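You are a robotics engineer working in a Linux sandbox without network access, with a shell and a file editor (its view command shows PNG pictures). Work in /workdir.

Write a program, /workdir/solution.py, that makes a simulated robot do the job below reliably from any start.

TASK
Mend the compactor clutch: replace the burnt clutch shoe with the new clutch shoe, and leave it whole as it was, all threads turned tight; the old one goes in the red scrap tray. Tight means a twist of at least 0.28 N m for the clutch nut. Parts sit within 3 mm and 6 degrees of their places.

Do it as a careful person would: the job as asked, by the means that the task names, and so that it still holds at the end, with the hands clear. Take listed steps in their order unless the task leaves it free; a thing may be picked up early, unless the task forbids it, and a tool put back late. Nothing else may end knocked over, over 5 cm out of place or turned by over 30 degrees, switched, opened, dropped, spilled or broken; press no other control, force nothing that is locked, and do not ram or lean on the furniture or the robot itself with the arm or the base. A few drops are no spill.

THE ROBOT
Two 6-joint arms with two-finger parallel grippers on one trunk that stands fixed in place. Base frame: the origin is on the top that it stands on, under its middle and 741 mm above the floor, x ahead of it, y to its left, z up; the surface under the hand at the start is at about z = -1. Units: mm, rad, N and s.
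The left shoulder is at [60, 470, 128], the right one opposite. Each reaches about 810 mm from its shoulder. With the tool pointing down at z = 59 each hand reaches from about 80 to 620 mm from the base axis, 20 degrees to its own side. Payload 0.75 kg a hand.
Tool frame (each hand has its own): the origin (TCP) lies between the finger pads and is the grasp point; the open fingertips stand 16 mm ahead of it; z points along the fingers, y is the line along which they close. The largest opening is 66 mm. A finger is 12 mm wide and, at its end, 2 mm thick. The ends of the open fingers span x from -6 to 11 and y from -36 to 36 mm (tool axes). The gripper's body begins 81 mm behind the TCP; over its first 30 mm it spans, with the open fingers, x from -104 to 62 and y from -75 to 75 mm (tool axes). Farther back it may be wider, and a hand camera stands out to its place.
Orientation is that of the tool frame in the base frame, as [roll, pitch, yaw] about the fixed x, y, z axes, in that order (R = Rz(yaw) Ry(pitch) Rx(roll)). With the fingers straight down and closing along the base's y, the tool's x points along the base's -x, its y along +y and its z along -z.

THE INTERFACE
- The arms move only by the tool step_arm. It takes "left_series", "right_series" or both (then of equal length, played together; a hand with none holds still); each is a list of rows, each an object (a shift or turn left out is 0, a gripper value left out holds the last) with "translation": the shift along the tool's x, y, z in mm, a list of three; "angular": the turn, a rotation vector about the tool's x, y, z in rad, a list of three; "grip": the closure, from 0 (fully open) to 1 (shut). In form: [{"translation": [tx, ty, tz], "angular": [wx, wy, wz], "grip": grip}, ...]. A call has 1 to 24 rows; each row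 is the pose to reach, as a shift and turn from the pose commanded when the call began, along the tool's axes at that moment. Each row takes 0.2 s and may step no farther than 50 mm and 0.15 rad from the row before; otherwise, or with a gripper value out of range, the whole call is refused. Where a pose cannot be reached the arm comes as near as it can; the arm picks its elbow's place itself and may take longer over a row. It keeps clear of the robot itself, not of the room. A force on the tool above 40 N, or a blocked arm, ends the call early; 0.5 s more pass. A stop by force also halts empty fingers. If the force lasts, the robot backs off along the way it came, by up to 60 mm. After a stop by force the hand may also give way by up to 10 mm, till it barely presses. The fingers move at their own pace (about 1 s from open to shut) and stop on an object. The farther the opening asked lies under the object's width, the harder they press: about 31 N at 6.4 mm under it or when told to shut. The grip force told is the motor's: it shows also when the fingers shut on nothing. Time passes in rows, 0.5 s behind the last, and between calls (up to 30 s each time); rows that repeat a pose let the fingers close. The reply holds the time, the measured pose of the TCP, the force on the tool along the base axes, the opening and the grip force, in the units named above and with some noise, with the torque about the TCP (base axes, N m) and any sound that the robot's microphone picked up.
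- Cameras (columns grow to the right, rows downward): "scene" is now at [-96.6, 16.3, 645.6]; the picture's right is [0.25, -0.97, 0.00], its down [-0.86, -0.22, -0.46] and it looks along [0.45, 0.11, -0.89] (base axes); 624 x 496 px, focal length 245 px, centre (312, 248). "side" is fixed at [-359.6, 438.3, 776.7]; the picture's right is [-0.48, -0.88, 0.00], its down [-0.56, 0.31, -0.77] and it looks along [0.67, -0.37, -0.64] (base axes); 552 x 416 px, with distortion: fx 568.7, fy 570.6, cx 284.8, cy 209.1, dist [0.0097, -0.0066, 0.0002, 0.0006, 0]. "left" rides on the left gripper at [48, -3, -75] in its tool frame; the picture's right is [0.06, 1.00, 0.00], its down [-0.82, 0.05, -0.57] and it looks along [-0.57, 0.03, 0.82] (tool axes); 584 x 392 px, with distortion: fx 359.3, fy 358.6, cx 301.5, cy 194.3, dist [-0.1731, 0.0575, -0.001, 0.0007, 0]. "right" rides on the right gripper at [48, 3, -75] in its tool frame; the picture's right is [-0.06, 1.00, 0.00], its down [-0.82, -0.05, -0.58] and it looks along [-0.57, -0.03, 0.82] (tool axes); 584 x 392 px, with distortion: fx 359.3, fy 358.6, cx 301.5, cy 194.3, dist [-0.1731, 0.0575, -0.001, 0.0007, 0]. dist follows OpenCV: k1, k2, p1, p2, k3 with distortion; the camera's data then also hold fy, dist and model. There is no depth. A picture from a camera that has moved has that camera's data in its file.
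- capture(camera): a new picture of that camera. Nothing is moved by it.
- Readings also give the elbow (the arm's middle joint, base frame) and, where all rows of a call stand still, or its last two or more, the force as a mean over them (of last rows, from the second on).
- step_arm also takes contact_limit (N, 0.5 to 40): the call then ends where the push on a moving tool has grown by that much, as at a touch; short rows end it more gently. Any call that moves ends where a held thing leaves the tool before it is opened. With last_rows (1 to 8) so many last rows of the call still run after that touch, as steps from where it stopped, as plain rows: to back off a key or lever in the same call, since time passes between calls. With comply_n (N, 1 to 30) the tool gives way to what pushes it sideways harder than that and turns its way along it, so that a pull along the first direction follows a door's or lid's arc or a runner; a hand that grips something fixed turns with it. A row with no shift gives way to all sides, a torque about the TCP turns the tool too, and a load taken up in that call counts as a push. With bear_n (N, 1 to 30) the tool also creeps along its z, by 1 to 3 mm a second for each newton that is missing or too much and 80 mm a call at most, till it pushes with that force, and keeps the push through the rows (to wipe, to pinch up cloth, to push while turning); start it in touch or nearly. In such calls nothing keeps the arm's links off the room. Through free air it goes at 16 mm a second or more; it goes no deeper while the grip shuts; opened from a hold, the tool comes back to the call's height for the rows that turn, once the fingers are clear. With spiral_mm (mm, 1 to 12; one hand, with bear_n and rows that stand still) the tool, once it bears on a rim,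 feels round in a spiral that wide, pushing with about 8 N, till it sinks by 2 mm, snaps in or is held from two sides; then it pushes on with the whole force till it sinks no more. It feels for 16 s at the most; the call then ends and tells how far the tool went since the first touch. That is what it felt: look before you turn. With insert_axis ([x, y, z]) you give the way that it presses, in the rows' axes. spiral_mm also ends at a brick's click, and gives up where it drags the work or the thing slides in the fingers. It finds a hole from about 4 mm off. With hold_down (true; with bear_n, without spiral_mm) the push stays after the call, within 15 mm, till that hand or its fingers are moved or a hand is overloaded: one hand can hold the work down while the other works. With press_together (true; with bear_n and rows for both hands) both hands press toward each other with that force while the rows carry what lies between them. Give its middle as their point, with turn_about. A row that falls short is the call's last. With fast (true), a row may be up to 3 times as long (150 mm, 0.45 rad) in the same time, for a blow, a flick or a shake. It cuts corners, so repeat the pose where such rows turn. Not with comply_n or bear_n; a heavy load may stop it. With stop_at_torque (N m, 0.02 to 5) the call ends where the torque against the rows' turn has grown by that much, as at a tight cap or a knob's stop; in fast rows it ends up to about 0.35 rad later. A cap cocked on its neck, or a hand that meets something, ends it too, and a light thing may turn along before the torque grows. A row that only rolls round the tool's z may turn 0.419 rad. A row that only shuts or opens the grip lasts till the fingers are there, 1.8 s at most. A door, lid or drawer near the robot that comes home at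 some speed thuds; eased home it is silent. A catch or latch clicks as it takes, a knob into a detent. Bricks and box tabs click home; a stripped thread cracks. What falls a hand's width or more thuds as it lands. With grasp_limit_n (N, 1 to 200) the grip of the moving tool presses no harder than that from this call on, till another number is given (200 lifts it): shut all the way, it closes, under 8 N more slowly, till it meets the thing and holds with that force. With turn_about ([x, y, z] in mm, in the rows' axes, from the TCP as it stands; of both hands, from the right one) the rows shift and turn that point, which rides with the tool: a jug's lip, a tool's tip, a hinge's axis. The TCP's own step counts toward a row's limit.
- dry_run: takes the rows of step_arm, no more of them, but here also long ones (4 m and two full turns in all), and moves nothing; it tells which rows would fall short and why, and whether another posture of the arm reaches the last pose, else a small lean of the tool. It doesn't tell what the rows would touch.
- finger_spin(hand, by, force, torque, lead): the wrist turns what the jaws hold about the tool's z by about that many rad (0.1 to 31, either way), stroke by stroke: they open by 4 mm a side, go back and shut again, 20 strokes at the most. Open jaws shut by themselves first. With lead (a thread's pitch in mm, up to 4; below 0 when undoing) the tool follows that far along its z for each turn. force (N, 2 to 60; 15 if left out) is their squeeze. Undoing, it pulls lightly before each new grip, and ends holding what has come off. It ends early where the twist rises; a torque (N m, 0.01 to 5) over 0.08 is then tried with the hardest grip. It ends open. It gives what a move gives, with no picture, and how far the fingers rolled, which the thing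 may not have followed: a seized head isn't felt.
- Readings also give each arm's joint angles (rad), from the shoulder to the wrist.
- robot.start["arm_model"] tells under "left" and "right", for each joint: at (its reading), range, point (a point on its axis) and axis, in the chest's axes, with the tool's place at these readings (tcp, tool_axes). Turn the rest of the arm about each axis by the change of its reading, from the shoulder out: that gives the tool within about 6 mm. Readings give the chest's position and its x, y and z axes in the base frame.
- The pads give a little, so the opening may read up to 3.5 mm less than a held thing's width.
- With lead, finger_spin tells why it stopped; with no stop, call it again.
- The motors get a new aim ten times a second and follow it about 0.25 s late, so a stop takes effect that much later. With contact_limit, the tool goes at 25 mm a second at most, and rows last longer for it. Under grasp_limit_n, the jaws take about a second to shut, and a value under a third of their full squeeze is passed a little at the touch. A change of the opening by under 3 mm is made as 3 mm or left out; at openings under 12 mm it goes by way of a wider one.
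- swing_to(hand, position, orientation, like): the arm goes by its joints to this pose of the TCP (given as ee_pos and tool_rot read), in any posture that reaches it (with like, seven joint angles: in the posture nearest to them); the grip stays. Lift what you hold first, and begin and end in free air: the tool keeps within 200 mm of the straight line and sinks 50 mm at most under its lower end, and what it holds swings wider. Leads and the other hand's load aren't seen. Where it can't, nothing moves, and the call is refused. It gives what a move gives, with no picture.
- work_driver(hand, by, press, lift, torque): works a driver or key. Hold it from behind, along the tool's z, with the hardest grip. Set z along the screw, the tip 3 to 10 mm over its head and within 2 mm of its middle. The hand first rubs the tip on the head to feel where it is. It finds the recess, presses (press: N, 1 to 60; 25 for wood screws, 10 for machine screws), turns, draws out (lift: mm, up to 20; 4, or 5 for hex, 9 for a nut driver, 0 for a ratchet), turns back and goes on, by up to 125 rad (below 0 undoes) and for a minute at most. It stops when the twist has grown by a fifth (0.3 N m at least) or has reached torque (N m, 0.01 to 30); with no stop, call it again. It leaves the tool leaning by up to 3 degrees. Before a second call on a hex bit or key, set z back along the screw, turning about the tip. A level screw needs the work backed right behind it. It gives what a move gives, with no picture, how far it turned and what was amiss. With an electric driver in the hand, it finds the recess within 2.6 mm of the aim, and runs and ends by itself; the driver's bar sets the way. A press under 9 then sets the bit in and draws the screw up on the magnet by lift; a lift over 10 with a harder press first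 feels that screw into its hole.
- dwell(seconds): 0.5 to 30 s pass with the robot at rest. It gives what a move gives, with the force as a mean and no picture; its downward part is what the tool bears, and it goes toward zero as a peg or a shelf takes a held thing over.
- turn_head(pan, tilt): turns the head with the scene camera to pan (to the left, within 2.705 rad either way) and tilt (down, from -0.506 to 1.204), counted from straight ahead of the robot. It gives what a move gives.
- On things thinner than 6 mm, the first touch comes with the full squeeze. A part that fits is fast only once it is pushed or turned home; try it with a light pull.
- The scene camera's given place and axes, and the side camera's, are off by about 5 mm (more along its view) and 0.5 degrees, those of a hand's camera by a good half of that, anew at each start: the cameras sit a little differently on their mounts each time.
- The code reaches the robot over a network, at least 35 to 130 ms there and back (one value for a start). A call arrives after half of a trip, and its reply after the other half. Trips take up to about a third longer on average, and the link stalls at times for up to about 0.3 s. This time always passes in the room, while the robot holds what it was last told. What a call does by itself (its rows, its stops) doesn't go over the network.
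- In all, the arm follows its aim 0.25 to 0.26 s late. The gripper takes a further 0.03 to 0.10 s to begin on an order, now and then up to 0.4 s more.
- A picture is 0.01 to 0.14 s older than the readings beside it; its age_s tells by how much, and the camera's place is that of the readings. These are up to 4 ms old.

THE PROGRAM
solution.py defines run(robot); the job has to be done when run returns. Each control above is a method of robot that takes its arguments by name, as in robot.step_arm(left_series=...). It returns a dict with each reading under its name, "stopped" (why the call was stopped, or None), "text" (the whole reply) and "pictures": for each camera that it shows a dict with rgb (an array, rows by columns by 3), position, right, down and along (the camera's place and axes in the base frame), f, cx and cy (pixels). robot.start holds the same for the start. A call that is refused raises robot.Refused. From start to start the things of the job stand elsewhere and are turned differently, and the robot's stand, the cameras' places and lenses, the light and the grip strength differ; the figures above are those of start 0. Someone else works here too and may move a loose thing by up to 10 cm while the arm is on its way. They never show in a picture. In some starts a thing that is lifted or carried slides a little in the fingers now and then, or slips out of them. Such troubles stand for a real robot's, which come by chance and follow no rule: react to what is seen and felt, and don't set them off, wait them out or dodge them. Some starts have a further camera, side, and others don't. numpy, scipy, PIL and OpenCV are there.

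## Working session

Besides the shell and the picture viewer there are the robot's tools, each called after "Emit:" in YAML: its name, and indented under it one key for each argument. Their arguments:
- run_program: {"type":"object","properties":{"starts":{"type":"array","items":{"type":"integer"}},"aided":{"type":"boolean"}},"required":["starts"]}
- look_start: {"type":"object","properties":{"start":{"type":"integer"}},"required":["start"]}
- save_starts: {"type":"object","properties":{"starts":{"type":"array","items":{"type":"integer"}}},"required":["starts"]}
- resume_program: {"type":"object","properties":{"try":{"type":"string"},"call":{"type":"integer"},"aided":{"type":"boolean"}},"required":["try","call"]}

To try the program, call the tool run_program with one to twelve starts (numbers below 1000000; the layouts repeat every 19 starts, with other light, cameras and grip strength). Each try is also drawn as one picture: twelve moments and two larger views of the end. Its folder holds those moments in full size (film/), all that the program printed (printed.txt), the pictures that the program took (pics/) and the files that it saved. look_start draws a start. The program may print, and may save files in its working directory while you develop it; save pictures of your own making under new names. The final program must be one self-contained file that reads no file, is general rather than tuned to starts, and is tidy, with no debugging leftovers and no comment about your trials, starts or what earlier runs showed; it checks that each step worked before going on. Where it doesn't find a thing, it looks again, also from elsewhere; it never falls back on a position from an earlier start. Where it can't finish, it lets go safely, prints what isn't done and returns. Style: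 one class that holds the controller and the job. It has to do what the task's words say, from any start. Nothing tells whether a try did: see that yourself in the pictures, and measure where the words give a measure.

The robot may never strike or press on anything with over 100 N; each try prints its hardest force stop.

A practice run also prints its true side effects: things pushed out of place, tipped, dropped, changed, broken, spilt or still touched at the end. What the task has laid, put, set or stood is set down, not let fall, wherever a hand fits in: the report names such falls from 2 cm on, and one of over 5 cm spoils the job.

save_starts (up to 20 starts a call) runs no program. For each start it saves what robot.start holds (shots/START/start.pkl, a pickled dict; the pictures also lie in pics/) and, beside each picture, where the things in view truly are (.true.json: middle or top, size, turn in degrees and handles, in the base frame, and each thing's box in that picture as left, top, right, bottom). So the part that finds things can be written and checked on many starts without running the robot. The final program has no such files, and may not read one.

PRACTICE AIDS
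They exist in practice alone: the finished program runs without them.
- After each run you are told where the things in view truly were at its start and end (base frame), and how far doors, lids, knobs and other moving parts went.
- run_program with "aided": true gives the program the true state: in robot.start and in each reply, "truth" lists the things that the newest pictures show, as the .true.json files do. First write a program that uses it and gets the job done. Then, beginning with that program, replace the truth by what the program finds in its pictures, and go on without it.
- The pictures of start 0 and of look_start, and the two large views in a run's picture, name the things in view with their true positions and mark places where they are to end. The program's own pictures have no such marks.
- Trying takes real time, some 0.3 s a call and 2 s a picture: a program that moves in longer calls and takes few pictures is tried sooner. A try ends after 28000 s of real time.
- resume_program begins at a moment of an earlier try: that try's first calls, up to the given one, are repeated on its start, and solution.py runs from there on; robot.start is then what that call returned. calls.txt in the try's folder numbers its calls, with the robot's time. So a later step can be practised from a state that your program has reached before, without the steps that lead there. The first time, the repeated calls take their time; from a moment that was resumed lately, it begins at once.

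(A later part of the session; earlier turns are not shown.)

```bash
cd /workdir && cat src/e_look.py
```

```text
    # ------------------------------------------------------------ looking

    def capture(self, camera):
        return view_of(self.robot.capture(camera=camera)["pictures"][camera])

    def overview(self):
        view = self.capture("scene")
        view.camera[:3, 3] += self.scene_shift
        return view

    def look(self, arm):
        """A new picture of the arm's camera, with the camera's true pose."""
        view = self.capture(arm.name)
        q = backward(arm, view.camera @ inverse(arm.read_mount), arm.q)
        view.q = q if q is not None and np.abs(q - arm.q).max() < 0.02 else arm.q
        if arm.mount_fit is None:
            self.find_mount(arm, view)
        view.camera = forward(arm, view.q + arm.offset)[0] @ arm.mount
        mask_fingers(view, arm.mount, arm.gap)
        return view

    def look_at(self, place, distance, turns=(0, 0.7, -0.7, 1.4, -1.4, 2.1, -2.1), arms=None):
        """Take a picture of a place from the best free pose, not that of the last look. Gives None if there is none."""
        options, solids = [], self.solids()
        screens = solids[apart(solids, place) > solids[:, 2] + 1]
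        for arm in arms or [arm for arm in self.arms if arm.calibrated]:
            for turn in turns:
                for lean in (0, 0.3, 0.55):
                    T = downward(place, self.bearing(arm, place) + turn) @ pose(turn=(0, -lean, 0))
                    T = T @ pose(-apply(arm.mount, UP * distance))
                    if self.headroom(apply(T, hand_points(OPEN)), solids, 0) > 10:
                        eye = (T @ arm.mount)[:3, 3]
                        cost = 4 * lean + 5 * hidden(place + grid(20, 20), eye, screens).mean()
                        cost += 3 * (arm is not self.arm) + 3 * (np.linalg.norm(eye - self.last_eye) < 0.3 * distance)
                        options.append((self.strain(arm, T) + cost, arm, T))
        cost, arm, T = min(options, key=lambda option: option[0], default=(np.inf, None, None))
        if cost == np.inf:
            return None
        self.travel(arm, T)
        if arm.gap < OPEN - 4:
            self.set_fingers(arm, OPEN)
        self.last_eye = (T @ arm.mount)[:3, 3]
        return self.look(arm)

    def best_fit(self, view, model, guesses, spread, reaches=(7, 5, 3, 2), pivot=(0, 0, 0)):
        """The best of the fits from several guesses (poses in the camera's frame); the first is the likeliest."""
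        fits = [fit_edges(view, model, guess, spread, reaches, pivot) for guess in guesses]
        return max(fits, key=lambda fit: fit.count * fit.support * (LIKELIER if fit is fits[0] else 1))

    # ------------------------------------------------------------ calibration

    def find_mount(self, arm, view):
        """Measure how the camera sits on the hand from the outlines of the fingers."""
        fingers = finger_edges(arm.gap)
        guesses = scan_edges(view, fingers, inverse(arm.read_mount), grid(9, 0.75, np.arange(-8, 8.1, 2)))
        fit = self.best_fit(view, fingers, guesses, [3] * 3 + [0.007] * 3, (9, 6, 4, 3, 2))
        if fit.support > 0.7:
            arm.mount_fit, arm.mount = fit, inverse(fit.seen)

    def sight_clutch(self, arm, view, radius):
        """Find the whole clutch in a picture, within a radius of where it is thought to be."""
        model, shifts = stack_model(), grid(radius, max(1.0, radius / 24), np.arange(-3, 4) * radius / 12)
        guesses = scan_edges(view, model, inverse(view.camera) @ self.clutch, shifts)
        if not self.sightings:
            guesses = [guesses[0] @ upright((0, 0, 0), yaw) for yaw in np.radians(np.arange(0, 180, 6))]
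        spread = [4] * 3 + [0.06 if radius > 20 else 0.02] * 3
        fit = self.best_fit(view, model, guesses, spread, (9, 7, 5, 3, 2, 2), UP * 80)
        if fit.support < 0.65 or fit.count < 100 or arm.mount_fit is None:
            return False
        if not self.sightings:
            self.clutch_guess = upright(self.clutch[:3, 3], yaw_of(view.camera @ fit.seen))
        doubt = fit.doubt + np.diag([0.3] * 3 + [0.0015] * 3) ** 2
        self.sightings.append(SimpleNamespace(arm=arm, q=view.q, seen=fit.seen,
                                              weight=np.linalg.inv(np.linalg.cholesky(doubt))))
        return True

    def fit_arms(self):
        """Fit the joints' offsets, the cameras' mounts and the clutch's place to all sightings of it."""
        arms = [arm for arm in self.arms if any(s.arm is arm for s in self.sightings)]
        pivot = pose(UP * 80)
        mount_floor = np.diag([0.1] * 3 + [0.001] * 3) ** 2
        mount_roots = [np.linalg.cholesky(arm.mount_fit.doubt + mount_floor) for arm in arms]

        def unpack(x):
            clutch = self.clutch_guess @ upright(x[:3] * [10, 10, 8], 0.1 * x[3])
            blocks = x[4:].reshape(-1, 2, 6)
            mounts = [root @ block[1] for root, block in zip(mount_roots, blocks)]
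            return clutch, {arm.name: (block[0] * JOINT_DOUBT, inverse(arm.mount_fit.seen @ pose(m[:3], m[3:])))
                            for arm, block, m in zip(arms, blocks, mounts)}

        def misses(x):
            clutch, state = unpack(x)
            terms = [x]
            for s in self.sightings:
                offset, mount = state[s.arm.name]
                found = forward(s.arm, s.q + offset)[0] @ mount @ s.seen
                terms.append(s.weight @ twist_of(inverse(clutch @ pivot) @ found @ pivot))
            return np.concatenate(terms)

        result = least_squares(misses, np.zeros(4 + 12 * len(arms)), loss="soft_l1", f_scale=2.5, max_nfev=15)
        clutch, state = unpack(result.x)
        self.place_clutch(clutch)
        for arm in arms:
            arm.offset, arm.mount = state[arm.name]

    def place_clutch(self, T):
        self.clutch = T
        for part in self.stack:
            part.pose = T @ part.seat

    def calibrate(self, arm):
        """Look at the whole clutch from several sides, and learn the arm's errors from that."""
        count = 0
        for turn, distance in ((0, 290), (0, 210), (-0.6, 200), (-1.3, 200), (1.3, 200), (0.6, 200)):
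            view = self.look_at(apply(self.clutch, UP * 85), distance if count else 290, [turn], [arm])
            if view and self.sight_clutch(arm, view, (55, 14, 10, 6)[min(count, 3)]):
                self.fit_arms()
                count += 1
        arm.calibrated = count > 0

    # ------------------------------------------------------------ finding things

    def survey(self):
        """Get the arms out of the way, find the clutch, calibrate on it and map the table."""
        for arm in self.arms:
            self.withdraw(arm)
        for pan in (0.0, 0.4, -0.4):
            self.call("turn_head", pan=pan, tilt=1.1)
            view = self.overview()
            kinds = kinds_at(view, 93)
            score = (share_around(kinds.red, 19, 31) * share_around(kinds.dark, 36, 50)
                     * share_around(~kinds.red, 40, 70) ** 3 * share_around(kinds.bare, 100, 130))
            for cell in peaks(score, 15, 0.02, 2):
                self.place_clutch(upright((*PLAN[cell], 0)))
                near, far = sorted(self.arms, key=lambda arm: apart(arm.shoulder, PLAN[cell]))
                self.calibrate(near)
                if near.calibrated:
                    self.calibrate(far)
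                    self.scene_shift = self.clutch[:3, 3] - [*PLAN[cell], 0]
                    view.camera[:3, 3] += self.scene_shift
                    return self.map_table(view)
                self.withdraw(near)
        raise Trouble("the clutch was not found")

    def map_table(self, view):
        """Find the tray and the new shoe, and note how high all else may be."""
        self.find_tray(view)
        guesses = self.spot_new_shoe(view)
        self.fresh.pose = upright(guesses[0]) if guesses else None
        patches = cv2.connectedComponents(cv2.medianBlur(np.uint8(kinds_at(view, self.table).bare), 5))[1]
        other = patches != np.bincount(patches[patches > 0]).argmax()
        cells = np.c_[PLAN[other], np.full(other.sum(), self.table)]
        solids = self.solids()[2:]
        known = self.surface(cells, solids, 28) > self.table
        other[other] = ~(known | hidden(cells, view.camera[:3, 3], solids + [0, 0, 20, 0, 0]))
        heights = relief(other, view.camera[:3, 3] - UP * self.table)
        self.ground = np.maximum(maximum_filter(heights, 5), maximum_filter(heights, 15) - 70)

    def spot_new_shoe(self, view):
        """Places where something small and yellow lies on the bare table."""
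        kinds = kinds_at(view, self.table + 15)
        score = share_around(kinds.yellow, 0, 30) * share_around(kinds.bare, 48, 64) ** 2
        return [np.r_[PLAN[cell], self.table] for cell in peaks(score, 15, 0.015, 3)]

    def find_tray(self, view):
        """Lay the tray's outline over as much red and as little bare table as can be."""
        kinds = kinds_at(view, self.table + 0.65 * TRAY_RIM)
        evidence = np.float32(kinds.red) - kinds.bare
        span = np.arange(-26, 27) * CELL
        around = np.dstack(np.meshgrid(span, span))
        yaws = np.radians(np.arange(0, 180, 5))
        kernels = [np.float32(within(upright((0, 0, 0), yaw), TRAY_HALF + 6, around)) for yaw in yaws]
        scores = np.array([cv2.filter2D(evidence, -1, kernel / kernel.sum()) for kernel in kernels])
        turn, *cell = np.unravel_index(scores.argmax(), scores.shape)
        if scores.max() > 0.35:
            self.tray = upright((*PLAN[tuple(cell)], self.table), yaws[turn])
        return scores.max() > 0.35

    def find_burnt_shoe(self):
        """Measure the seats of the three shoes, and tell the burnt one by its dark top."""
        model = hub_model()
        top = np.array([(x, y, 20) for x in (-8, -4, 0, 4) for y in (-23, -6, 0, 6, 23)], float)
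        for turn in (0, 1.2, -1.2, 0.6, -0.6):
            view = self.look_at(apply(self.clutch, UP * 70), 215, [turn])
            if view is None:
                continue
            seen = inverse(view.camera) @ self.clutch
            guesses = [seen @ upright((0, 0, 0), yaw) for yaw in np.radians(np.arange(0, 120, 5))]
            fit = self.best_fit(view, model, guesses, [0.7] * 3 + [0.004, 0.004, 0.05])
            hub = upright((0, 0, 0), yaw_of(inverse(seen) @ fit.seen))
            seats = [hub @ shoe_seat(number) for number in range(3)]
            lights = []
            for seat in seats:
                points = apply(self.clutch @ seat, top)
                colours, shown = colours_at(view, points, points[0, 2])
                shown &= ~hidden(points, view.camera[:3, 3], self.solids() + [0, 0, 2, 0, 0])
                lights.append(np.median(colours[shown, :2]) if shown.sum() > 3 else np.nan)
            order = np.argsort(lights)
            if fit.support > 0.6 and lights[order[0]] < 0.75 * lights[order[1]]:
                for shoe, number in zip([self.burnt] + self.sound, order):
                    shoe.seat, shoe.pose = seats[number], self.clutch @ seats[number]
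                self.fresh.seat = self.burnt.seat
                return
        raise Trouble("the burnt shoe could not be told from the others")

    def measure(self, view, part, lie, guesses, spread):
        """Fit a lie of the part to a picture, beginning at guesses of its pose. From a grade of 1 on it is seen."""
        screens = self.solids(part)
        model = varied(lie.model, screens=screens[apart(screens, guesses[0][:3, 3]) < 150])
        guesses = [inverse(view.camera) @ T for T in guesses]
        reaches = (13, 9, 6, 4, 3, 2) if guesses[0][2, 3] < 125 and lie.radius > 25 else (7, 5, 3, 2)
        fit = self.best_fit(view, model, guesses, spread, reaches, UP * np.median(model.points[:, 2]))
        fit.pose, fit.lie = view.camera @ fit.seen, lie
        fit.grade = fit.support / part.clearness if fit.count >= 30 else 0.0
        return fit

    def refit(self, view, part, radius, tilts, rigour=0.85, levels=(0,)):
        """Measure a part that is close to where it is thought to be. Tells whether it is there."""
        found = scan_edges(view, part.model, inverse(view.camera) @ part.pose, grid(radius, 0.7, levels))
        guesses = [part.pose] + [view.camera @ T for T in found]
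        if len(part.yaws) > 1:
            guesses += [T @ upright((0, 0, 0), turn) for T in guesses[:2] for turn in (part.yaws[1], -part.yaws[1])]
        fit = self.measure(view, part, part, guesses, [2, 2, 1.5, *tilts, 0.1])
        if fit.grade >= rigour:
            part.pose = fit.pose
        return fit.grade >= rigour

    def spot(self, view, part, lie, centre, radius):
        """The likeliest poses of a lie of the part, on the table or on something, about a centre."""
        places = grid(radius, 1.5 * EDGE_BLUR * np.linalg.norm(view.camera[:3, 3] - centre) / view.focus[0]) + centre
        solids = self.solids(part)
        solids = solids[apart(solids, centre) < radius + 60]
        levels = [np.c_[places[:, :2], self.surface(places, things)] for things in (solids, solids[:0])]
        places = np.unique(np.vstack(levels), axis=0)
        poses = [upright((0, 0, 0), yaw) @ slant for yaw in lie.yaws for slant in lie.slants]
        scores = np.array([edge_scores(view, lie.model, inverse(view.camera) @ pose(centre) @ T,
                                       (places - centre) @ T[:3, :3]) for T in poses])
        return [pose(places[k]) @ poses[scores[:, k].argmax()]
                for k in best_places(places, scores.max(0), 7, 3) if scores[:, k].max() > 0.2]

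    def search(self, view, part, centre, radius):
        """The fits of a part about a centre, however it may lie there, the best first."""
        fits = []
        for lie in part.lies:
            spread = [4, 4, 4, 0.1, 0.1, 0.1] if len(lie.slants) > 1 else [3, 3, 1.5, 0.015, 0.015, 0.1]
            fits += [self.measure(view, part, lie, [T], spread) for T in self.spot(view, part, lie, centre, radius)]
        if part.seat is not None and apart((self.clutch @ part.seat)[:3, 3], centre) < radius:
            guesses = [self.clutch @ part.seat @ upright(UP * height, yaw)
                       for height in np.arange(0, part.entry - part.seat[2, 3] + 2, 3)
                       for yaw in ([0] if part.is_shoe else part.lies[0].yaws)]
            fits.append(self.measure(view, part, part.lies[0], guesses, [0.8, 0.8, 2, 0.02, 0.02, 0.1]))
        return sorted((fit for fit in fits if self.credible(view, part, fit)),
                      key=lambda fit: -fit.count * fit.grade * (LIKELIER if fit.lie is part.lies[0] else 1))

    def credible(self, view, part, fit):
        """Whether enough of the part shows for a fit, and it isn't that of another shoe."""
        twins = [shoe for shoe in self.parts if shoe.is_shoe and shoe is not part and shoe.pose is not None]
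        if part.is_shoe and any(np.linalg.norm(shoe.pose[:3, 3] - fit.pose[:3, 3]) < 18 for shoe in twins):
            return False
        return fit.count > 0.35 * len(outline(view, fit.lie.model, fit.seen)[0])

    def see_close(self, part, place):
        """Look for a part from close by, till two sightings of it agree. Tells whether it is there."""
        known = [(part.axes, part.pose)] if part.pose is not None else []
        for may_miss in (True, False, False):
            view = self.look_at(place, 135 + 1.3 * part.radius)
            fits = self.search(view, part, place, 40) if view else []
            if fits and fits[0].grade >= 1:
                found, lie = fits[0].pose, shoe_lie(view, fits[0]) if part is self.fresh else fits[0].lie
                if any(np.allclose(axes, lie.axes) and np.linalg.norm(T[:3, 3] - found[:3, 3]) < 5 for axes, T in known):
                    self.adopt(part, lie, found)
                    return True
                known.append((lie.axes, found))
                place = apply(found, UP * lie.height / 2)
            elif not may_miss:
                break
        return False

    def adopt(self, part, lie, found):
        """Note how a part lies. On its side it looks the same either way round: it has likely turned the lesser way."""
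        if part.pose is not None and abs(lie.axes[2, 2]) < 0.5:
            before = part.pose[:3, :3] @ part.axes * [1, 1, 2]
            found = max((found, found @ upright((0, 0, 0), np.pi)), key=lambda T: (T[:3, :3] @ lie.axes * before).sum())
        vars(part).update(vars(lie), pose=found)

    def find(self, part):
        """Look for a part where it was last, then about the clutch and ever farther around, with either hand."""
        last = self.clutch[:3, 3] if part.pose is None else apply(part.pose, UP * part.height / 2)
        last = np.r_[last[:2], min(last[2], self.surface(last[None], self.solids(part))[0] + part.height / 2)]
        if self.see_close(part, last):
            return
        if part is self.fresh and any(self.see_close(part, place) for place in self.spot_new_shoe(self.overview())):
            return
        centres = [np.r_[last[:2], self.table] + shift for shift in grid(420, 140)]
        centres += [self.clutch[:3, 3] + 70 * heading(angle) for angle in np.arange(4) * np.pi / 2]
        for centre in sorted(centres, key=lambda centre: apart(centre, last)):
            view = self.look_at(centre, 290)
            for fit in self.search(view, part, centre, 110)[:2] if view else []:
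                if fit.grade > 0.8 and self.see_close(part, apply(fit.pose, UP * fit.lie.height / 2)):
                    return
        raise Lost(f"the {part.name} was not found")

    def where(self, part):
        """Whether a part is in the tray, in its seat or flat on the table clear of the clutch."""
        place = part.pose[:3, 3]
        if self.tray is not None and within(self.tray, TRAY_HALF, place):
            return TRAY if place[2] < self.table + TRAY_FLOOR + 10 else None
        if part.tipping.any() or tilt_of(part.pose) > 0.08:
            return None
        if part.seat is not None:
            miss = inverse(self.clutch @ part.seat) @ part.pose
            home = self.threaded if part is self.nut else abs(miss[2, 3]) < 2.2
            if home and apart(miss[:3, 3], np.zeros(2)) < 2.5:
                return SEAT
        return TABLE if apart(place, self.clutch[:3, 3]) > 90 + part.radius and place[2] < self.table + 7 else None

    def free_spots(self, part, arms):
        """Clear places on the table that these arms reach, the best first. The best that both reach is kept for passing parts."""
        bare = cv2.medianBlur(np.uint8(kinds_at(self.overview(), self.table).bare), 3) > 0
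        room = room_in(bare & (self.surface(PLAN, self.solids(part), 3) <= self.table))
        distance = apart(PLAN, self.clutch[:3, 3])
        hemmed = excess(150 - distance) + excess(150 - apart(PLAN, np.zeros(2))) + excess(-PLAN[..., 0])
        hemmed += 0.3 * (excess(110 - room_in(self.ground < 100)) + excess(PLAN[..., 0] - self.clutch[0, 3] - 40))

        def best(radius, arms):
            flaws = hemmed + excess(max(radius + 20, 56) - room)
            flaws += sum(excess(np.abs(apart(PLAN, arm.shoulder) - 395) - 130) for arm in arms)
            merit = (room > radius + 8) / (distance + 10 * flaws + 1)
            return [np.r_[PLAN[cell], self.table] for cell in peaks(merit, 10, 0, 20)]

        for kept in best(self.burnt.radius, self.arms)[:2 - len(arms)]:
            room = np.minimum(room, apart(PLAN, kept) - 66)
        return best(part.radius + part.height * part.tipping.any(), arms)
```

```bash
cd /workdir && cat src/f_hand.py src/g_job.py src/z_run.py
```

```text
    # ------------------------------------------------------------ handling

    def on_clutch(self, part, place):
        """Whether a pose of the part is on the shaft or the pins."""
        if part.seat is None or part.tipping.any():
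            return False
        seat = (self.clutch @ part.seat)[:3, 3]
        return apart(seat, place[:3, 3]) < 5 and place[2, 3] > seat[2] - 15

    def depth(self, part, place):
        """How far the part has to rise from a pose till it is free."""
        return excess(self.table + part.entry - place[2, 3]) if self.on_clutch(part, place) else 0.0

    def above(self, part, place, height):
        """The part's pose at a height over a place. Deep on its pins a shoe is rocked outward, so that
        the inner finger stays clear of the shaft's end."""
        rock = 0.1 * np.clip((10 - height) / 8, 0, 1) if part.is_shoe and self.on_clutch(part, place) else 0.0
        return raised(place, height) @ pose(UP * part.tip, (0, rock, 0)) @ pose(-UP * part.tip)

    def effort(self, arm, part, place, grip, solids):
        """How awkward it is to take or put the part at a place with a grip."""
        low, high = (self.above(part, place, height) @ grip for height in (0, self.depth(part, place) + 18))
        strain = max(self.strain(arm, low), self.strain(arm, high))
        if strain == np.inf or self.on_clutch(part, place):
            return strain
        return strain + 0.3 * excess(4 - self.headroom(apply(low, hand_points(part.opening)), solids, -10))

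    def places(self, part, target, spot=None):
        """The poses in which the part would be at its target."""
        if target == SEAT:
            return [self.clutch @ part.seat @ upright((0, 0, 0), turn) for turn in part.turns]
        if target == TRAY:
            return [self.tray @ upright(UP * TRAY_FLOOR, turn) for turn in (0, np.pi)]
        lying = pose(turn=turn_of(spot))
        lying = raised(lying, -apply(lying, part.model.points)[:, 2].min() if tilt_of(spot) else 0)
        return [upright(spot[:3, 3], turn) @ lying for turn in np.arange(12) * np.pi / 6]

    def choose_spot(self, part, arms, grip, tipping=(0, 0, 0)):
        """A free spot for these arms, where the first can set the part down with a grip and a tipping."""
        spots, solids = [pose(place, tipping) for place in self.free_spots(part, arms)], self.solids(part)
        efforts = [min(self.effort(arms[0], part, place, grip, solids) for place in self.places(part, TABLE, spot))
                   + 0.25 * rank for rank, spot in enumerate(spots)]
        if min(efforts, default=np.inf) == np.inf:
            raise Trouble(f"there is no room on the table for the {part.name}")
        return spots[np.argmin(efforts)]

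    def plan(self, part, target):
        """Choose an arm, a grip and where to: the target, or a spot on the table from which it goes on."""
        arms, grips, solids = [arm for arm in self.arms if arm.calibrated], grips_on(part), self.solids(part)
        if part.tipping.any():
            target = TABLE

        def onward(arm, grip):
            if target == TABLE:
                return 0.0
            if target == SEAT and not grip.plain:
                return np.inf
            return min(self.effort(arm, part, place, grip.pose, solids) for place in self.places(part, target))

        usable = grips_on(part, self.on_clutch(part, part.pose))
        options = [(self.effort(arm, part, part.pose, grip.pose, solids) + grip.cost + min(onward(arm, grip), 6)
                    + apart(arm.shoulder, self.clutch[:3, 3]) / 100, arm, grip) for arm in arms for grip in usable]
        cost, arm, grip = min(options, key=lambda option: option[0])
        if cost == np.inf:
            raise Lost(f"the {part.name} is out of reach")
        if target == TABLE:
            return arm, grip.pose, TABLE, self.choose_spot(part, [arm], grip.pose, grip.tipping)
        if onward(arm, grip) < 6:
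            return arm, grip.pose, target, None
        cost, other = min(((onward(other, grip), other) for other in arms for grip in grips if grip.plain),
                          key=lambda option: option[0])
        if cost == np.inf:
            raise Lost(f"no hand can put the {part.name} {target}")
        return arm, grip.pose, TABLE, self.choose_spot(part, [arm, other], grip.pose)

    def slide(self, arm, place, end, offset=(0, 0, 0)):
        """Move the held part up or down over a place in short steps, so that it never pushes hard.

        Gives the height at which it arrived or stuck.
        """
        part = arm.holding
        height = aim = part.pose[2, 3] - place[2, 3]
        way = np.sign(end - height)
        while way * (end - height) > 1.5:
            trail, push = way * (aim - height), -way * (arm.force[2] + part.weight)
            if trail > 9 or trail > 2 and push > (12 if way > 0 else 6.5 + part.weight):
                break
            before = aim if trail > 0 else height
            aim = before + way * np.clip(way * (end - before), 1.5, 2.5 if push > 4.5 else 5 + way)
            self.follow(arm, [pose(offset) @ self.above(part, place, h) @ inverse(arm.held)
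                              for h in np.linspace(before, aim, 4)[1:]], free=False)
            height = part.pose[2, 3] - place[2, 3]
        return height

    def grasp(self, arm, part):
        self.set_fingers(arm, 0)
        if not -3.5 < arm.gap - part.width < 3:
            raise Trouble(f"the fingers did not close on the {part.name}")

    def let_go(self, arm, opening):
        """Take the push off the hand, then open it."""
        self.set_load(arm, None)
        self.lean(arm, self.tool(arm))
        self.set_fingers(arm, opening)

    def check_held(self, arm):
        """Measure how the part sits in the fingers. Tells whether it is seen there."""
        part, view = arm.holding, self.look(arm)
        pads = self.tool(arm) @ pose((0, 0, FINGERTIP - 2))
        part.pose = pads @ pose(turn=(-arm.held[1, 2], 0, 0)) @ inverse(pads) @ part.pose    # they set it square
        tilts = (0.1, 0.01) if part.is_shoe else (0.06, 0.06)
        seen = self.refit(view, part, 7, tilts, 0.75, np.arange(-13.5, 3.1, 1.5))
        if seen:
            arm.held = arm.mount @ inverse(view.camera) @ part.pose
        return seen

    def take(self, arm, part, grip):
        """Pick a part up, or draw it off the clutch."""
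        self.use(arm)
        seated = self.on_clutch(part, part.pose)
        self.set_fingers(arm, part.opening if seated else min(OPEN, part.opening + 8))
        clear = part.height - part.tip + 9
        self.travel(arm, raised(self.above(part, part.pose, 0) @ grip, clear))
        if not self.refit(self.look(arm), part, 6, (0.015, 0.015)):
            raise Trouble(f"the {part.name} is no longer where it was")
        if seated and part is self.nut:
            self.unscrew(arm)
        else:
            goal = self.above(part, part.pose, 0) @ grip
            self.settle(arm, raised(goal, clear - 3), 0.9)
            self.move(arm, goal, 3)
            self.settle(arm, goal, 1.0)
            self.grasp(arm, part)
            self.set_load(arm, part)
        place = upright(part.pose[:3, 3], yaw_of(part.pose))
        free = self.depth(part, place) + 8
        for _ in range(3):
            if self.slide(arm, place, free) > free - 4:
                return
        self.slide(arm, place, -3)
        self.let_go(arm, part.opening)
        raise Trouble(f"the {part.name} does not come off")

    def put(self, arm, target, spot):
        """Carry the held part to its target, set it down or fit it, and let go."""
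        part = arm.holding
        place = self.carry(arm, target, spot)
        if target == TRAY:
            if not self.find_tray(self.overview()):
                raise Trouble("the tray is not seen")
            if apart(self.tray[:3, 3], place[:3, 3]) > 8:
                place = self.carry(arm, target, spot)
        if target == SEAT and part is self.nut:
            self.start_thread(arm, place)
        elif target == SEAT:
            self.insert(arm, place)
        elif self.slide(arm, place, -20) > 7:
            raise Trouble(f"something is under the {part.name}")
        self.let_go(arm, part.opening)
        if tilt_of(place) > 0.5:
            self.move(arm, self.tool(arm) @ pose(-25 * UP), 4)
        else:
            self.move(arm, raised(self.tool(arm), part.height - part.tip + 6), 4)

    def carry(self, arm, target, spot):
        """Bring the held part over the handiest of its places, and give that place."""
        part, solids = arm.holding, self.solids(arm.holding)
        place = min(self.places(part, target, spot),
                    key=lambda place: self.effort(arm, part, place, inverse(arm.held), solids))
        hover = raised(place, self.depth(part, place) + (46 if target == TRAY else 17))
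        self.travel(arm, hover @ inverse(arm.held))
        if not self.check_held(arm):
            if target == SEAT:
                raise Trouble(f"the {part.name} is not seen in the fingers")
            place = raised(place, 9)                # it may have slid down
        if not part.is_shoe and not part.tipping.any():
            place = upright(place[:3, 3], yaw_of(part.pose))
        return place

    def insert(self, arm, place):
        """Lower the held part over the shaft or the pins; where it sticks, try again a little to the side."""
        part = arm.holding
        height = free = self.depth(part, place)
        for offset in [np.zeros(3)] * 2 + [1.8 * heading(2.4 * k) for k in range(7)]:
            if height > free - 3:
                start = pose(offset) @ self.above(part, place, free + 4) @ inverse(arm.held)
                self.move(arm, start, 3)
                self.settle(arm, start)
            else:
                self.slide(arm, place, height + 4, offset)
            if self.slide(arm, place, -10, offset) > 2:
                self.check_held(arm)
            height = part.pose[2, 3] - place[2, 3]
            if height <= (4 if part.is_shoe else 2):
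                return
        raise Trouble(f"the {part.name} does not go home")

    def bring(self, part, target):
        """Get a part to its target and see that it is there; after a mishap, find it and begin anew."""
        reason = "it did not stay"
        for _ in range(9):
            try:
                self.free_hand()
                self.find(part)
                if self.where(part) == target:
                    return
                arm, grip, stage, spot = self.plan(part, target)
                self.take(arm, part, grip)
                self.put(arm, stage, spot)
            except Lost:
                raise
            except Trouble as trouble:
                reason = trouble
        raise Trouble(f"the {part.name} is not {target}: {reason}")

    def free_hand(self):
        """Set down what the hand still carries after a mishap, or let go of what it still pinches."""
        arm = self.arm
        if arm and arm.holding:
            part = arm.holding
            place = upright(part.pose[:3, 3], yaw_of(part.pose))
            free = self.depth(part, place) + 8
            if self.slide(arm, place, free) > free - 4:
                self.put(arm, TABLE, self.choose_spot(part, [arm], inverse(arm.held)))
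            else:
                self.let_go(arm, part.opening)
        elif arm and self.reading[f"{arm.name}_gripper_force"] > 5:
            self.let_go(arm, min(OPEN, max(arm.gap + 10, 30)))

    # ------------------------------------------------------------ the nut

    def grip_nut(self, arm, roll, pad=0.0):
        """With the open fingers about the nut or over it, take it by two flats with the wrist near a roll."""
        nut, axis = self.nut, self.clutch[:3, 3]

        def square_on():
            now = self.tool_yaw(arm, self.tool(arm))
            wanted = now + roll - arm.roll
            yaw = wanted + wrap(yaw_of(nut.pose) + np.pi / 2 - wanted, np.pi / 3)
            return yaw, now - yaw

        turn = square_on()[1]
        if abs(turn) > 0.05:
            self.roll(arm, turn)
        if not self.refit(self.look(arm), nut, 1.5, (0.005, 0.005)):
            raise Trouble("the nut is not seen on its thread")
        roll = arm.roll
        height = max(nut.pose[2, 3], self.table + nut.seat[2, 3]) + nut.tip + FINGERTIP
        goal = downward((*axis[:2], height), square_on()[0]) @ pose((-pad, 0, 0))
        if self.tool(arm)[2, 3] > height + 8:
            self.settle(arm, raised(goal, self.tool(arm)[2, 3] - height), 1.2)
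            self.move(arm, goal, 3)
        self.settle(arm, goal, 0.8)
        self.grasp(arm, nut)

    def turn_nut(self, arm, angle, **options):
        """Turn the gripped nut clockwise, following the thread. Gives how far the hand rose beyond that."""
        before, roll = self.tool(arm), arm.roll
        self.roll(arm, angle, -angle * PITCH / (2 * np.pi), **options)
        turned = arm.roll - roll
        rise = turned * PITCH / (2 * np.pi)
        if not arm.holding:
            self.nut.pose = self.nut.pose @ upright(UP * rise, turned)
        return self.tool(arm)[2, 3] - before[2, 3] - rise

    def comes_up(self, arm):
        """Pull lightly at the gripped nut. Tells whether it follows, being off its thread."""
        low = self.tool(arm)
        self.follow(arm, [raised(low, height) for height in (1.5, 3, 4.5)], free=False)
        return self.tool(arm)[2, 3] > low[2, 3] + 1.8

    def unscrew(self, arm):
        """Undo the nut stroke by stroke under a light pull, till the hand rises with it."""
        nut = self.nut
        for _ in range(14):
            self.grip_nut(arm, 0.55 - ROLL)
            start = self.tool(arm)
            held = inverse(start) @ nut.pose
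            self.lean(arm, raised(start, 6))
            gain = self.tool(arm)[2, 3] - start[2, 3] + self.turn_nut(arm, arm.roll - ROLL)
            if nut.pose[2, 3] > self.table + SHAFT_TOP - 3.5 and (gain > 2.5 or self.comes_up(arm)):
                nut.pose, self.threaded = self.tool(arm) @ held, False
                return self.set_load(arm, nut)
            self.let_go(arm, nut.opening)
        raise Trouble("the nut does not come undone")

    def start_thread(self, arm, place):
        """Set the held nut on the shaft's end and turn it under a light push till it holds against a pull."""
        nut = self.nut
        if apart(arm.held[:3, 3], np.zeros(2)) > 2 or tilt_of(arm.held) > 0.12:
            raise Trouble("the nut sits askew in the fingers")
        for offset in [np.zeros(3)] * 2 + [heading(2.1 * k) for k in range(3)]:
            self.roll(arm, arm.roll - ROLL + 0.1)
            top = downward(place[:3, 3] + UP * self.depth(nut, place) + offset, self.tool_yaw(arm, self.tool(arm)))
            top = top @ pose(-arm.held[:3, 3])
            self.move(arm, raised(top, 3), 3)
            self.settle(arm, raised(top, 3), 0.5)
            self.follow(arm, [raised(top, height) for height in (1.5, 0, -1.5, -3, -4)], free=False)
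            self.turn_nut(arm, arm.roll + ROLL, step=0.25, stop_at_torque=0.15)
            if self.reading["stopped"]:             # cocked on the thread
                self.turn_nut(arm, arm.roll - ROLL)
            if not self.comes_up(arm):
                self.threaded = True
                return
            self.move(arm, raised(top, 6), 3)
        raise Trouble("the nut does not take the thread")

    def run_down(self, arm):
        """Turn the nut down till it bears on the washer."""
        for _ in range(14):
            self.grip_nut(arm, ROLL - 0.55)
            self.lean(arm, self.tool(arm))
            self.turn_nut(arm, arm.roll + ROLL, step=0.25, stop_at_torque=0.12)
            bears = self.reading["stopped"]
            self.let_go(arm, self.nut.opening)
            if bears and self.nut.pose[2, 3] < self.table + self.nut.seat[2, 3] + 2:
                return
        raise Trouble("the nut does not go down")

    def pull_tight(self, arm):
        """Turn the nut on in small steps till the twist is reached; take a new grip when the jaws give."""
        idle, best = [], 0.0
        for _ in range(10):
            self.roll(arm, 0.03)
            idle.append(arm.twist)
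        for _ in range(4):
            self.grip_nut(arm, 0.5, pad=3.5)
            self.lean(arm, self.tool(arm))
            gap, twists = arm.gap, []
            while len(twists) < 40 and arm.gap < gap + 0.9 and best < AMPLE:
                self.turn_nut(arm, 0.03)
                twists.append(arm.twist - np.mean(idle[2:]))
                best = max(best, sum(twists[-3:]) / 3)
            self.let_go(arm, self.nut.opening)
            if best >= AMPLE:
                return
        if best < TIGHT:
            raise Trouble(f"the twist rose only to {best:.2f} N m")

    def tighten(self):
        nut = self.nut
        for tries_left in (2, 1, 0):
            self.bring(nut, SEAT)
            try:
                arm, grip, _, _ = self.plan(nut, SEAT)
                self.use(arm)
                self.set_fingers(arm, nut.opening)
                self.travel(arm, raised(nut.pose @ grip, 17))
                self.run_down(arm)
                return self.pull_tight(arm)
            except Trouble:
                if not tries_left:
                    raise

    # ------------------------------------------------------------ the job

    def scrap_burnt_shoe(self):
        self.find_burnt_shoe()
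        if not self.find_tray(self.overview()) and self.tray is None:
            raise Trouble("the scrap tray was not found")
        self.bring(self.burnt, TRAY)

    def steps(self):
        yield "find the clutch", self.survey
        for part in self.stack:
            yield f"take off the {part.name}", lambda part=part: self.bring(part, TABLE)
        yield "put the burnt shoe in the scrap tray", self.scrap_burnt_shoe
        for part in [self.fresh] + self.stack[:0:-1]:
            yield f"fit the {part.name}", lambda part=part: self.bring(part, SEAT)
        yield "screw the nut on and tighten it", self.tighten

    def run(self):
        steps = list(self.steps())
        try:
            while steps:
                steps[0][1]()
                steps.pop(0)
        except Trouble as trouble:
            print(f"Stopped, as {trouble}. Not done: {'; '.join(name for name, _ in steps)}.")
        try:
            self.free_hand()
            if self.arm:
                self.withdraw(self.arm)
        except Trouble as trouble:
            print(f"The hand is not clear, as {trouble}.")


def run(robot):
    ClutchJob(robot).run()
```

```bash
cd /workdir && cat dev/dev.py dev/juggle.py dev/full.py; cat tools/s3.py tools/sum.sh tools/lg.sh
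```

```text
import pickle, os, time, traceback, sys
np.set_printoptions(precision=2, suppress=True, linewidth=200)
STD = ('time', 'left_', 'right_', 'left joints', 'right joints', 'chest', 'head')
TRUE = dict(nut='clutch nut', washer='cup washer', sheave='belt sheave', drum='clutch drum', cover='shoe cover')
TRUE.update({'new shoe': 'clutch shoe', 'burnt shoe': 'burnt clutch shoe'})
def fmt(x):
    if isinstance(x, SimpleNamespace): return getattr(x, 'name', 'ns')
    if isinstance(x, np.ndarray) and x.shape == (4, 4): return f'<{x[:3,3].round(1)} y{np.degrees(yaw_of(x)):.0f} t{np.degrees(tilt_of(x)):.1f}>'
    if isinstance(x, (tuple, list)): return '(' + ' '.join(fmt(y) for y in x) + ')'
    if isinstance(x, float): return f'{x:.2f}'
    return str(x)
class Dev(ClutchJob):
    def __init__(self, robot):
        self.ncall = 0; self.nshow = 0; self.truth = {}; self.level = 0
        self.logf = open('log.txt', 'w'); os.makedirs('v', exist_ok=True); os.makedirs('p', exist_ok=True)
        outer = self
        class Spy:
            Refused = robot.Refused; start = robot.start
            def __getattr__(s, name):
                def f(**k):
                    r = getattr(robot, name)(**k); outer.ncall += 1; outer.spy(name, k, r); return r
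                return f
        for o in robot.start.get('truth') or []: self.truth[o['name']] = o
        self.setup(Spy())
    def setup(self, robot): ClutchJob.__init__(self, robot)
    def log(self, *a): print(f'[{self.ncall}]' + ' ' * self.level, *a, file=self.logf, flush=True)
    def spy(self, name, k, r):
        for o in r.get('truth') or []:
            if o['name'] != 'clutch shoe' or not any(s.pose is not None and apart(np.array(o['centre']), s.pose[:3, 3]) < 25 for s in self.sound): self.truth[o['name']] = o
        ex = [l for l in r['text'].split('\n') if not l.startswith(STD) and l != 'taken']
        if ex: self.log('!!', name, *ex)
        if name == 'capture': self.lastpic = r['pictures'][k['camera']]
        elif getattr(self, 'arm', None):
            F = np.array(r[self.arm.name + '_contact_force'])
            if np.linalg.norm(F) > 18: self.log('!! force', F)
    def state(self, arm=None):
        arm = arm or self.arm
        if not arm: return ''
        T = self.tool(arm); rel = T[:3, 3] - (self.clutch[:3, 3] if self.clutch is not None else 0)
        s = f"| {arm.name[0]} {rel.round(1)} t{np.degrees(tilt_of(T)):.1f} F{arm.force} Tz{arm.twist} gap{arm.gap}/{self.reading[arm.name + '_gripper_force']}"
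        if arm.holding: s += f' part{(arm.holding.pose[:3,3]-self.clutch[:3,3]).round(1)}'
        return s
    def best_fit(self, view, model, guesses, *a, **k):
        fit = super().best_fit(view, model, guesses, *a, **k)
        fr = sys._getframe(1); name = getattr(fr.f_locals.get('part'), 'name', fr.f_code.co_name).replace(' ', '_')
        self.nshow += 1
        if fit.support < 0.45 and sys._getframe(2).f_code.co_name == 'search': return fit
        P, uv, n = outline(view, model, fit.seen); k = in_sight(view, uv)
        im = np.ascontiguousarray(self.lastpic['rgb'][..., ::-1]).astype(np.uint8)
        im = cv2.resize(im, None, fx=1.5, fy=1.5, interpolation=cv2.INTER_CUBIC)
        for u in uv[k]: cv2.circle(im, tuple(np.round(((u + .5) * 1.5 - .5) * 16).astype(int)), 12, (0, 255, 0), -1, cv2.LINE_AA, 4)
        im = np.ascontiguousarray(im[::-1, ::-1])
        cv2.putText(im, f'{self.ncall} {name} {fit.support:.2f}', (5, 28), 0, 1, (255, 255, 255), 2)
        cv2.imwrite(f'v/{self.ncall:04d}_{self.nshow:03d}_{name}.jpg', im, [cv2.IMWRITE_JPEG_QUALITY, 80])
        T = view.camera @ fit.seen
        L = fr.f_locals
        if 'lie' in L: name += ':%d' % [l.model is L['lie'].model and l.slants is L['lie'].slants for l in L['part'].lies].index(True)
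        self.log('see', name, 'sup %.2f n %d' % (fit.support, fit.count), (T[:3, 3] - self.clutch[:3, 3]).round(1), 'y%.1f t%.1f' % (np.degrees(yaw_of(T)), np.degrees(tilt_of(T))), self.true(name.replace('_', ' ').split(':')[0]))
        return fit
    def true(self, name):
        o = self.truth.get(TRUE.get(name))
        if not o: return ''
        if not hasattr(self, 'O'): self.O = np.array(self.truth['clutch drum']['centre']) - [0, 0, 79]
        return f"TRUE {np.r_[o['centre'][:2], o['foot_top_z'][0]] - self.O} y{o['yaw']} t{o['tilt']}"
    def dump(self, view):
        d = {k: v for k, v in vars(view).items() if k not in ('smooth', 'clear')}
        d['png'] = cv2.imencode('.jpg', np.asarray(self.lastpic['rgb'], np.uint8)[..., ::-1], [cv2.IMWRITE_JPEG_QUALITY, 97, cv2.IMWRITE_JPEG_SAMPLING_FACTOR, cv2.IMWRITE_JPEG_SAMPLING_FACTOR_444])[1]
        d.update(clutch=self.clutch, tray=self.tray, poses=[p.pose for p in self.parts], seats=[p.seat for p in self.parts], truth=dict(self.truth))
        if self.arm and hasattr(view, 'q'): d.update(mount=self.arm.mount, gap=self.arm.gap)
        pickle.dump(d, open(f'p/{self.ncall:04d}.pkl', 'wb')); return view
    def look(self, arm): return self.dump(super().look(arm))
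    def overview(self): return self.dump(super().overview())
    def fit_arms(self):
        super().fit_arms(); self.log('cal', fmt(self.clutch), np.degrees(self.arm.offset), self.arm.mount[:3, 3])
    def check_held(self, arm):
        b = arm.held; r = super().check_held(arm); d = inverse(b) @ arm.held
        self.log('held', arm.held[:3, 3], 't%.1f' % np.degrees(tilt_of(arm.held)), 'change', arm.held[:3, 3] - b[:3, 3], np.degrees(turn_of(d)), r); return r
    def follow(self, arm, poses, free=True):
        q0 = arm.q; lag = arm.lag.copy(); a0 = backward(arm, arm.aim, arm.q)
        super().follow(arm, poses, free)
        pickle.dump(dict(call=self.ncall, arm=arm.name, q0=q0, q=arm.q, a0=a0, aim=backward(arm, arm.aim, arm.q), goal=self.joints_for(arm, poses[-1], arm.q), lag=lag, n=len(poses), free=free,
                         F=arm.force, w=arm.holding.weight if arm.holding else 0, err=twist_of(self.tool(arm))[:3] - poses[-1][:3, 3], by=sys._getframe(1).f_code.co_name), open('p/trace.bin', 'ab'))
    def mark(self, name):
        d = {k: v for k, v in self.__dict__.items() if k not in ('robot', 'logf', 'lastpic')}
        d['reading'] = {k: v for k, v in self.reading.items() if k != 'pictures'}
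        pickle.dump(d, open(f'p/state_{self.ncall}.pkl', 'wb')); self.log('MARK', name, 't=%.0f' % self.reading['time'])
    def bring(self, part, target):
        self.mark(part.name + ' ' + target); return super().bring(part, target)
def trace(name, before=False):
    f = getattr(Dev, name)
    def g(self, *a, **k):
        head = f"{name} {' '.join(fmt(x) for x in a if not any(x is y for y in self.arms))}"
        if before: self.log('>', head)
        self.level += 1; n = self.ncall
        try: r = f(self, *a, **k)
        except Trouble as e:
            self.level -= 1
            if not hasattr(e, 'told'): e.told = 1; self.log('TROUBLE in', name, e, self.state())
            raise
        self.level -= 1
        if name == 'settle': head = 'settle x%d miss %.2f' % (self.ncall - n, self.miss(*a[:2]))
        if name == 'slide': head = 'slide to %s' % fmt(a[2:])
        if not before: self.log(head, '->', fmt(r), self.state())
        return r
    setattr(Dev, name, g)
for n in 'survey find take put insert unscrew start_thread run_down pull_tight calibrate find_burnt_shoe'.split(): trace(n, True)
for n in 'plan where slide grasp let_go settle turn_nut find_tray spot_new_shoe travel'.split(): trace(n)
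class Resumed(Dev):
    def __init__(self, robot, path):
        self.path = path; Dev.__init__(self, robot)
    def setup(self, robot):
        self.__dict__.update(pickle.load(open(self.path, 'rb'))); self.robot = robot
class Clumsy(Dev):
    """Drops parts on purpose during carries (test of the recovery)."""
    def setup(self, robot):
        super().setup(robot)
        self.rng = np.random.default_rng(int(time.time() * 1000) % 2 ** 31); self.budget = 0
    def bring(self, part, target):
        self.budget = 0 if part is self.nut and self.threaded and target == SEAT else DROPS
        return super().bring(part, target)
    def find(self, part):
        n = self.ncall
        try: super().find(part)
        finally:
            o = self.truth.get(TRUE[part.name])
            if o and (getattr(self, 'dropped', 0) or self.ncall - n > 6 or part.tipping.any() or o['tilt'] > 4):
                self.true('nut'); c = np.array(o['centre']) - self.O
                self.log('FOUND', part.name, 'calls', self.ncall - n, 'true', c, 't%d' % o['tilt'], 'err %.1f' % np.linalg.norm(apply(part.pose, UP * part.height / 2) - self.clutch[:3, 3] - c),
                         'my t%.0f' % np.degrees(np.arccos((part.pose[:3, :3] @ part.axes)[2, 2])))
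            self.dropped = 0
    def glide(self, arm, poses):
        names = [sys._getframe(k).f_code.co_name for k in (1, 2, 3)]
        if arm.holding and self.budget and 'carry' in names and not arm.holding.tipping.any() and (names[0] == 'travel' or self.rng.random() < 0.35):
            self.budget -= 1; self.dropped = 1
            k = self.rng.integers(1, len(poses) + 1)
            T = poses[k - 1] @ pose(turn=np.r_[self.rng.normal(0, SKEW, 2), 0])
            try: super().glide(arm, poses[:k - 1] + [T])
            except Trouble: pass
            part = arm.holding
            if part:
                self.log('DROP', part.name, self.state()); self.set_load(arm, None)
                self.set_fingers(arm, min(OPEN, part.width + 8)); self.set_fingers(arm, 0)
            raise Trouble('dropped on purpose')
        super().glide(arm, poses)
DROPS, SKEW = 1, 0.1
def run(robot):
    t=time.time(); j=Clumsy(robot); j.run(); j.log('END real %.0f cpu %.0f'%(time.time()-t,time.process_time()))
def run(robot):
    t=time.time(); j=Dev(robot); j.run(); j.log('END real %.0f cpu %.0f'%(time.time()-t,time.process_time()))
# offline: search on all find-views of runs; s3.py pattern
exec(open('/workdir/tools/lib.py').read())
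import re,os
from multiprocessing import Pool
cv2.setNumThreads(1)
def cases(pat):
    out=[]
    for d in sorted(glob.glob('/workdir/runs/'+pat)):
        L=open(d+'/log.txt').read().split('\n')
        for a,b in zip(L,L[1:]):
            m=re.match(r'\[(\d+)\] +where (new shoe|burnt shoe|\w+)',b); n=re.search(r'sup (\S+) n \d+ \[(.*?)\]',a)
            if m and n: out.append((os.path.basename(d),int(m[1]),m[2],np.array(n[2].split(),float),float(n[1])))
    return out
def one(c):
    run,call,name,P,sup=c; j=job(); v=loadv(run,call,j); p=[p for p in j.parts if p.name==name][0]
    t=time.time(); fits=j.search(v,p,j.clutch[:3,3]+P+UP*p.height/2+[12,-9,0],40); t=time.time()-t
    D=lambda f:np.linalg.norm(f.pose[:3,3]-j.clutch[:3,3]-P); K=lambda f:[l.model is f.lie.model for l in p.lies].index(True)
    good=[f for f in fits if D(f)<3 and K(f)==0]; bad=[f for f in fits if not(D(f)<5 and K(f)==0)]
    return run,call,name,good[0].grade if good else 0,(bad[0].grade,K(bad[0]),round(D(bad[0]))) if bad else (0,0,0),t,sup,bool(fits) and fits[0] is (good+[0])[0]
if __name__=='__main__':
    R=Pool(os.cpu_count()).map(one,cases(sys.argv[1]))
    for n in sorted({r[2] for r in R}):
        r=[x for x in R if x[2]==n]; print(n,len(r),'good',np.sort([x[3] for x in r])[[0,1,2,len(r)//2]],'bad',np.sort([x[4][0] for x in r])[[-1,-2,-3,len(r)//2]],'t %.1f'%max(x[5] for x in r))
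    for x in R:
        if not x[7]: print(x[:3],'%.2f'%x[3],'bad %.2f lie%d d%d'%x[4],'oldsup',x[6],x[7])
#!/bin/bash
# summary of runs NNN
for d in /workdir/runs/$1_*; do echo "== $(basename $d): $(grep -c MARK $d/log.txt) marks, last: $(grep MARK $d/log.txt | tail -1) $(grep END $d/log.txt)"; grep -E "TROUBLE|!!" $d/log.txt | grep -v "torque grew" | cut -c1-${2:-150} | head -${3:-12}; done
#!/bin/bash
# lg.sh run from to [exclude-regex] [width]
awk -F'[][]' -v a=$2 -v b=$3 '$2>=a && $2<=b' /workdir/runs/$1/log.txt | grep -vE "${4:-travel|> find|MARK}" | sed -e 's/ -> None//' -e 's/  */ /g' | cut -c1-${5:-150}
```

```bash
cd /workdir && cat tools/s4.py tools/lib.py; nproc; time python3 tools/s3.py '028_*'
```

```text
# s4.py run:call:part[:x,y,z[:radius]] -> draws best fits of search
exec(open('/workdir/tools/lib.py').read())
ims=[]; N=int(sys.argv[1])
for a in sys.argv[2:]:
    run,call,name,*r=a.split(':'); j=job(); v=loadv(run,int(call),j); p=[p for p in j.parts if p.name.startswith(name)][0]
    c=j.clutch[:3,3]+eval(r[0]) if r else p.pose[:3,3]+UP*p.height/2+[12,-9,0]
    j.credible0=j.credible; j.credible=lambda *a:True
    fits=j.search(v,p,c,int(r[1]) if len(r)>1 else 40)
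    for f in (fits+[None]*N)[:N]:
        if f is None: ims.append(np.zeros((9,9,3),np.uint8)); continue
        k=[l is f.lie for l in p.lies].index(True); cr=j.credible0(v,p,f)
        print(a,'lie',k,'sup %.2f n %d grade %.2f'%(f.support,f.count,f.grade),f.pose[:3,3]-j.clutch[:3,3],'y%.0f t%.0f'%(np.degrees(yaw_of(f.pose)),np.degrees(tilt_of(f.pose))),cr)
        sc=min(3,250/(2*max(f.lie.radius,f.lie.height/2)*360/f.seen[2,3]+20))
        im=np.ascontiguousarray(draw(v,f.lie.model,f.seen,sc)[:280,:300]); cv2.putText(im,'%s l%d %.2f'%(call,k,f.support),(3,14),0,.5,(255,255,255) if cr else (0,0,255),1); ims.append(im)
tile(ims,6)
import pickle,glob,sys,time
exec(''.join(open(f).read() for f in sorted(glob.glob('/workdir/src/[a-y]_*.py'))))
np.set_printoptions(precision=2,suppress=True,linewidth=170)
def tile(ims,cols,fn='/workdir/view/a.png'):
    h=max(i.shape[0] for i in ims);w=max(i.shape[1] for i in ims)
    W=np.zeros((h*((len(ims)+cols-1)//cols),w*cols,3),np.uint8)
    for k,i in enumerate(ims): W[h*(k//cols):h*(k//cols)+i.shape[0],w*(k%cols):w*(k%cols)+i.shape[1]]=i
    cv2.imwrite(fn,W)
def job(s=0):
    return ClutchJob(SimpleNamespace(start=pickle.load(open(f'/workdir/shots/{s%19}/start.pkl','rb'))))
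def loadv(run,call,j=None):
    d=pickle.load(open(glob.glob(f'/workdir/runs/{run}/p/{call:04d}.pkl')[0],'rb')); rgb=cv2.imdecode(d['png'],1)[...,::-1]
    v=SimpleNamespace(**d); v.rgb=rgb; v.smooth=cv2.GaussianBlur(np.float32(rgb),(0,0),.7); v.clear=np.zeros(rgb.shape[:2],np.uint8); v.clear[4:-4,4:-4]=1
    v.field=edge_field(v.smooth,v.faint)
    if 'mount' in d: mask_fingers(v,v.mount,v.gap)
    if j:
        j.clutch,j.tray=v.clutch,v.tray
        for p,T,S in zip(j.parts,v.poses,v.seats): p.pose,p.seat=T,S
    return v
def draw(v,model,seen,sc=2.5,pad=25):
    P,uv,n=outline(v,model,seen); k=in_sight(v,uv); uv=uv[k]; off,f=nearest_edges(v,uv,n[k],2); ok=f&(abs(off)<.9)
    im=cv2.resize(np.ascontiguousarray(v.rgb[...,::-1]).astype(np.uint8),None,fx=sc,fy=sc,interpolation=cv2.INTER_CUBIC)
    for u,o in zip(uv,ok): cv2.circle(im,tuple(np.round(((u+.5)*sc-.5)*16).astype(int)),14,(0,255,0) if o else (255,0,255),-1,cv2.LINE_AA,4)
    if len(uv):
        lo=np.maximum(uv.min(0)*sc-pad,0).astype(int); hi=(uv.max(0)*sc+pad).astype(int); im=im[lo[1]:hi[1],lo[0]:hi[0]]
    return im[::-1,::-1]
def truth0(s):
    import json
    d=json.load(open(f'/workdir/shots/{s%19}/pics/000_scene.true.json')); L=d if isinstance(d,list) else [v for v in d.values() if isinstance(v,list)][0]
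    return {o['name']:o for o in L}
def trace(run):
    out=[]; f=open(f'/workdir/runs/{run}/p/trace.bin','rb')
    while True:
        try: out.append(SimpleNamespace(**pickle.load(f)))
        except EOFError: return out
def plot(x,y,c,xr,yr,t,W=310,H=230,g=10):
    im=np.full((H,W,3),255,np.uint8)
    X=lambda v:int((v-xr[0])/(xr[1]-xr[0])*W); Y=lambda v:int(H-(v-yr[0])/(yr[1]-yr[0])*H)
    for k in range(-10,11): cv2.line(im,(0,Y(g*k)),(W,Y(g*k)),(220,)*3 if k else (0,)*3)
    cv2.line(im,(X(0),0),(X(0),H),(0,)*3)
    for a,b,k in zip(x,y,c): cv2.circle(im,(X(np.clip(a,xr[0],xr[1])),Y(b)),2,k,-1)
    cv2.putText(im,t,(3,14),0,.45,(0,0,0)); cv2.rectangle(im,(0,0),(W-1,H-1),(0,0,0)); return im
2
burnt shoe 21 good [1.08 1.11 1.12 1.21] bad [1.28 1.24 1.23 0.85] t 3.3
cover 32 good [1.2  1.21 1.22 1.28] bad [1.31 1.27 1.14 0.69] t 0.8
drum 33 good [1.29 1.31 1.32 1.37] bad [0.69 0.6  0.58 0.  ] t 1.0
new shoe 22 good [0.   0.   0.88 1.43] bad [1.35 1.33 1.31 0.82] t 3.3
nut 34 good [0.   0.   0.   1.49] bad [1.62 1.6  1.58 0.93] t 2.4
sheave 31 good [1.27 1.27 1.3  1.36] bad [0.56 0.53 0.51 0.  ] t 1.1
washer 30 good [1.24 1.25 1.27 1.37] bad [1.   0.98 0.95 0.81] t 1.5
('028_start1', 384, 'new shoe') 0.00 bad 0.54 lie0 d65 oldsup 0.73 False
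('028_start1', 420, 'new shoe') 0.00 bad 0.85 lie0 d14 oldsup 0.78 False
('028_start14', 599, 'nut') 0.00 bad 1.62 lie0 d8 oldsup 0.55 False
('028_start2', 591, 'nut') 0.00 bad 1.55 lie0 d9 oldsup 0.52 False
('028_start3', 562, 'nut') 0.00 bad 1.58 lie0 d9 oldsup 0.58 False
('028_start4', 258, 'burnt shoe') 1.15 bad 1.15 lie0 d6 oldsup 0.76 False
('028_start4', 558, 'nut') 0.00 bad 1.58 lie0 d10 oldsup 0.57 False
('028_start5', 589, 'nut') 0.00 bad 1.56 lie0 d10 oldsup 0.57 False
('028_start5', 599, 'nut') 0.00 bad 1.60 lie0 d8 oldsup 0.56 False
('028_start7', 33, 'nut') 1.42 bad 0.81 lie1 d11 oldsup 0.58 False
('028_start7', 309, 'new shoe') 0.88 bad 0.99 lie0 d6 oldsup 0.74 False
('028_start9', 247, 'burnt shoe') 1.08 bad 1.23 lie0 d6 oldsup 0.77 False
real	2m0.414s
user	3m47.980s
sys	0m9.189s
```

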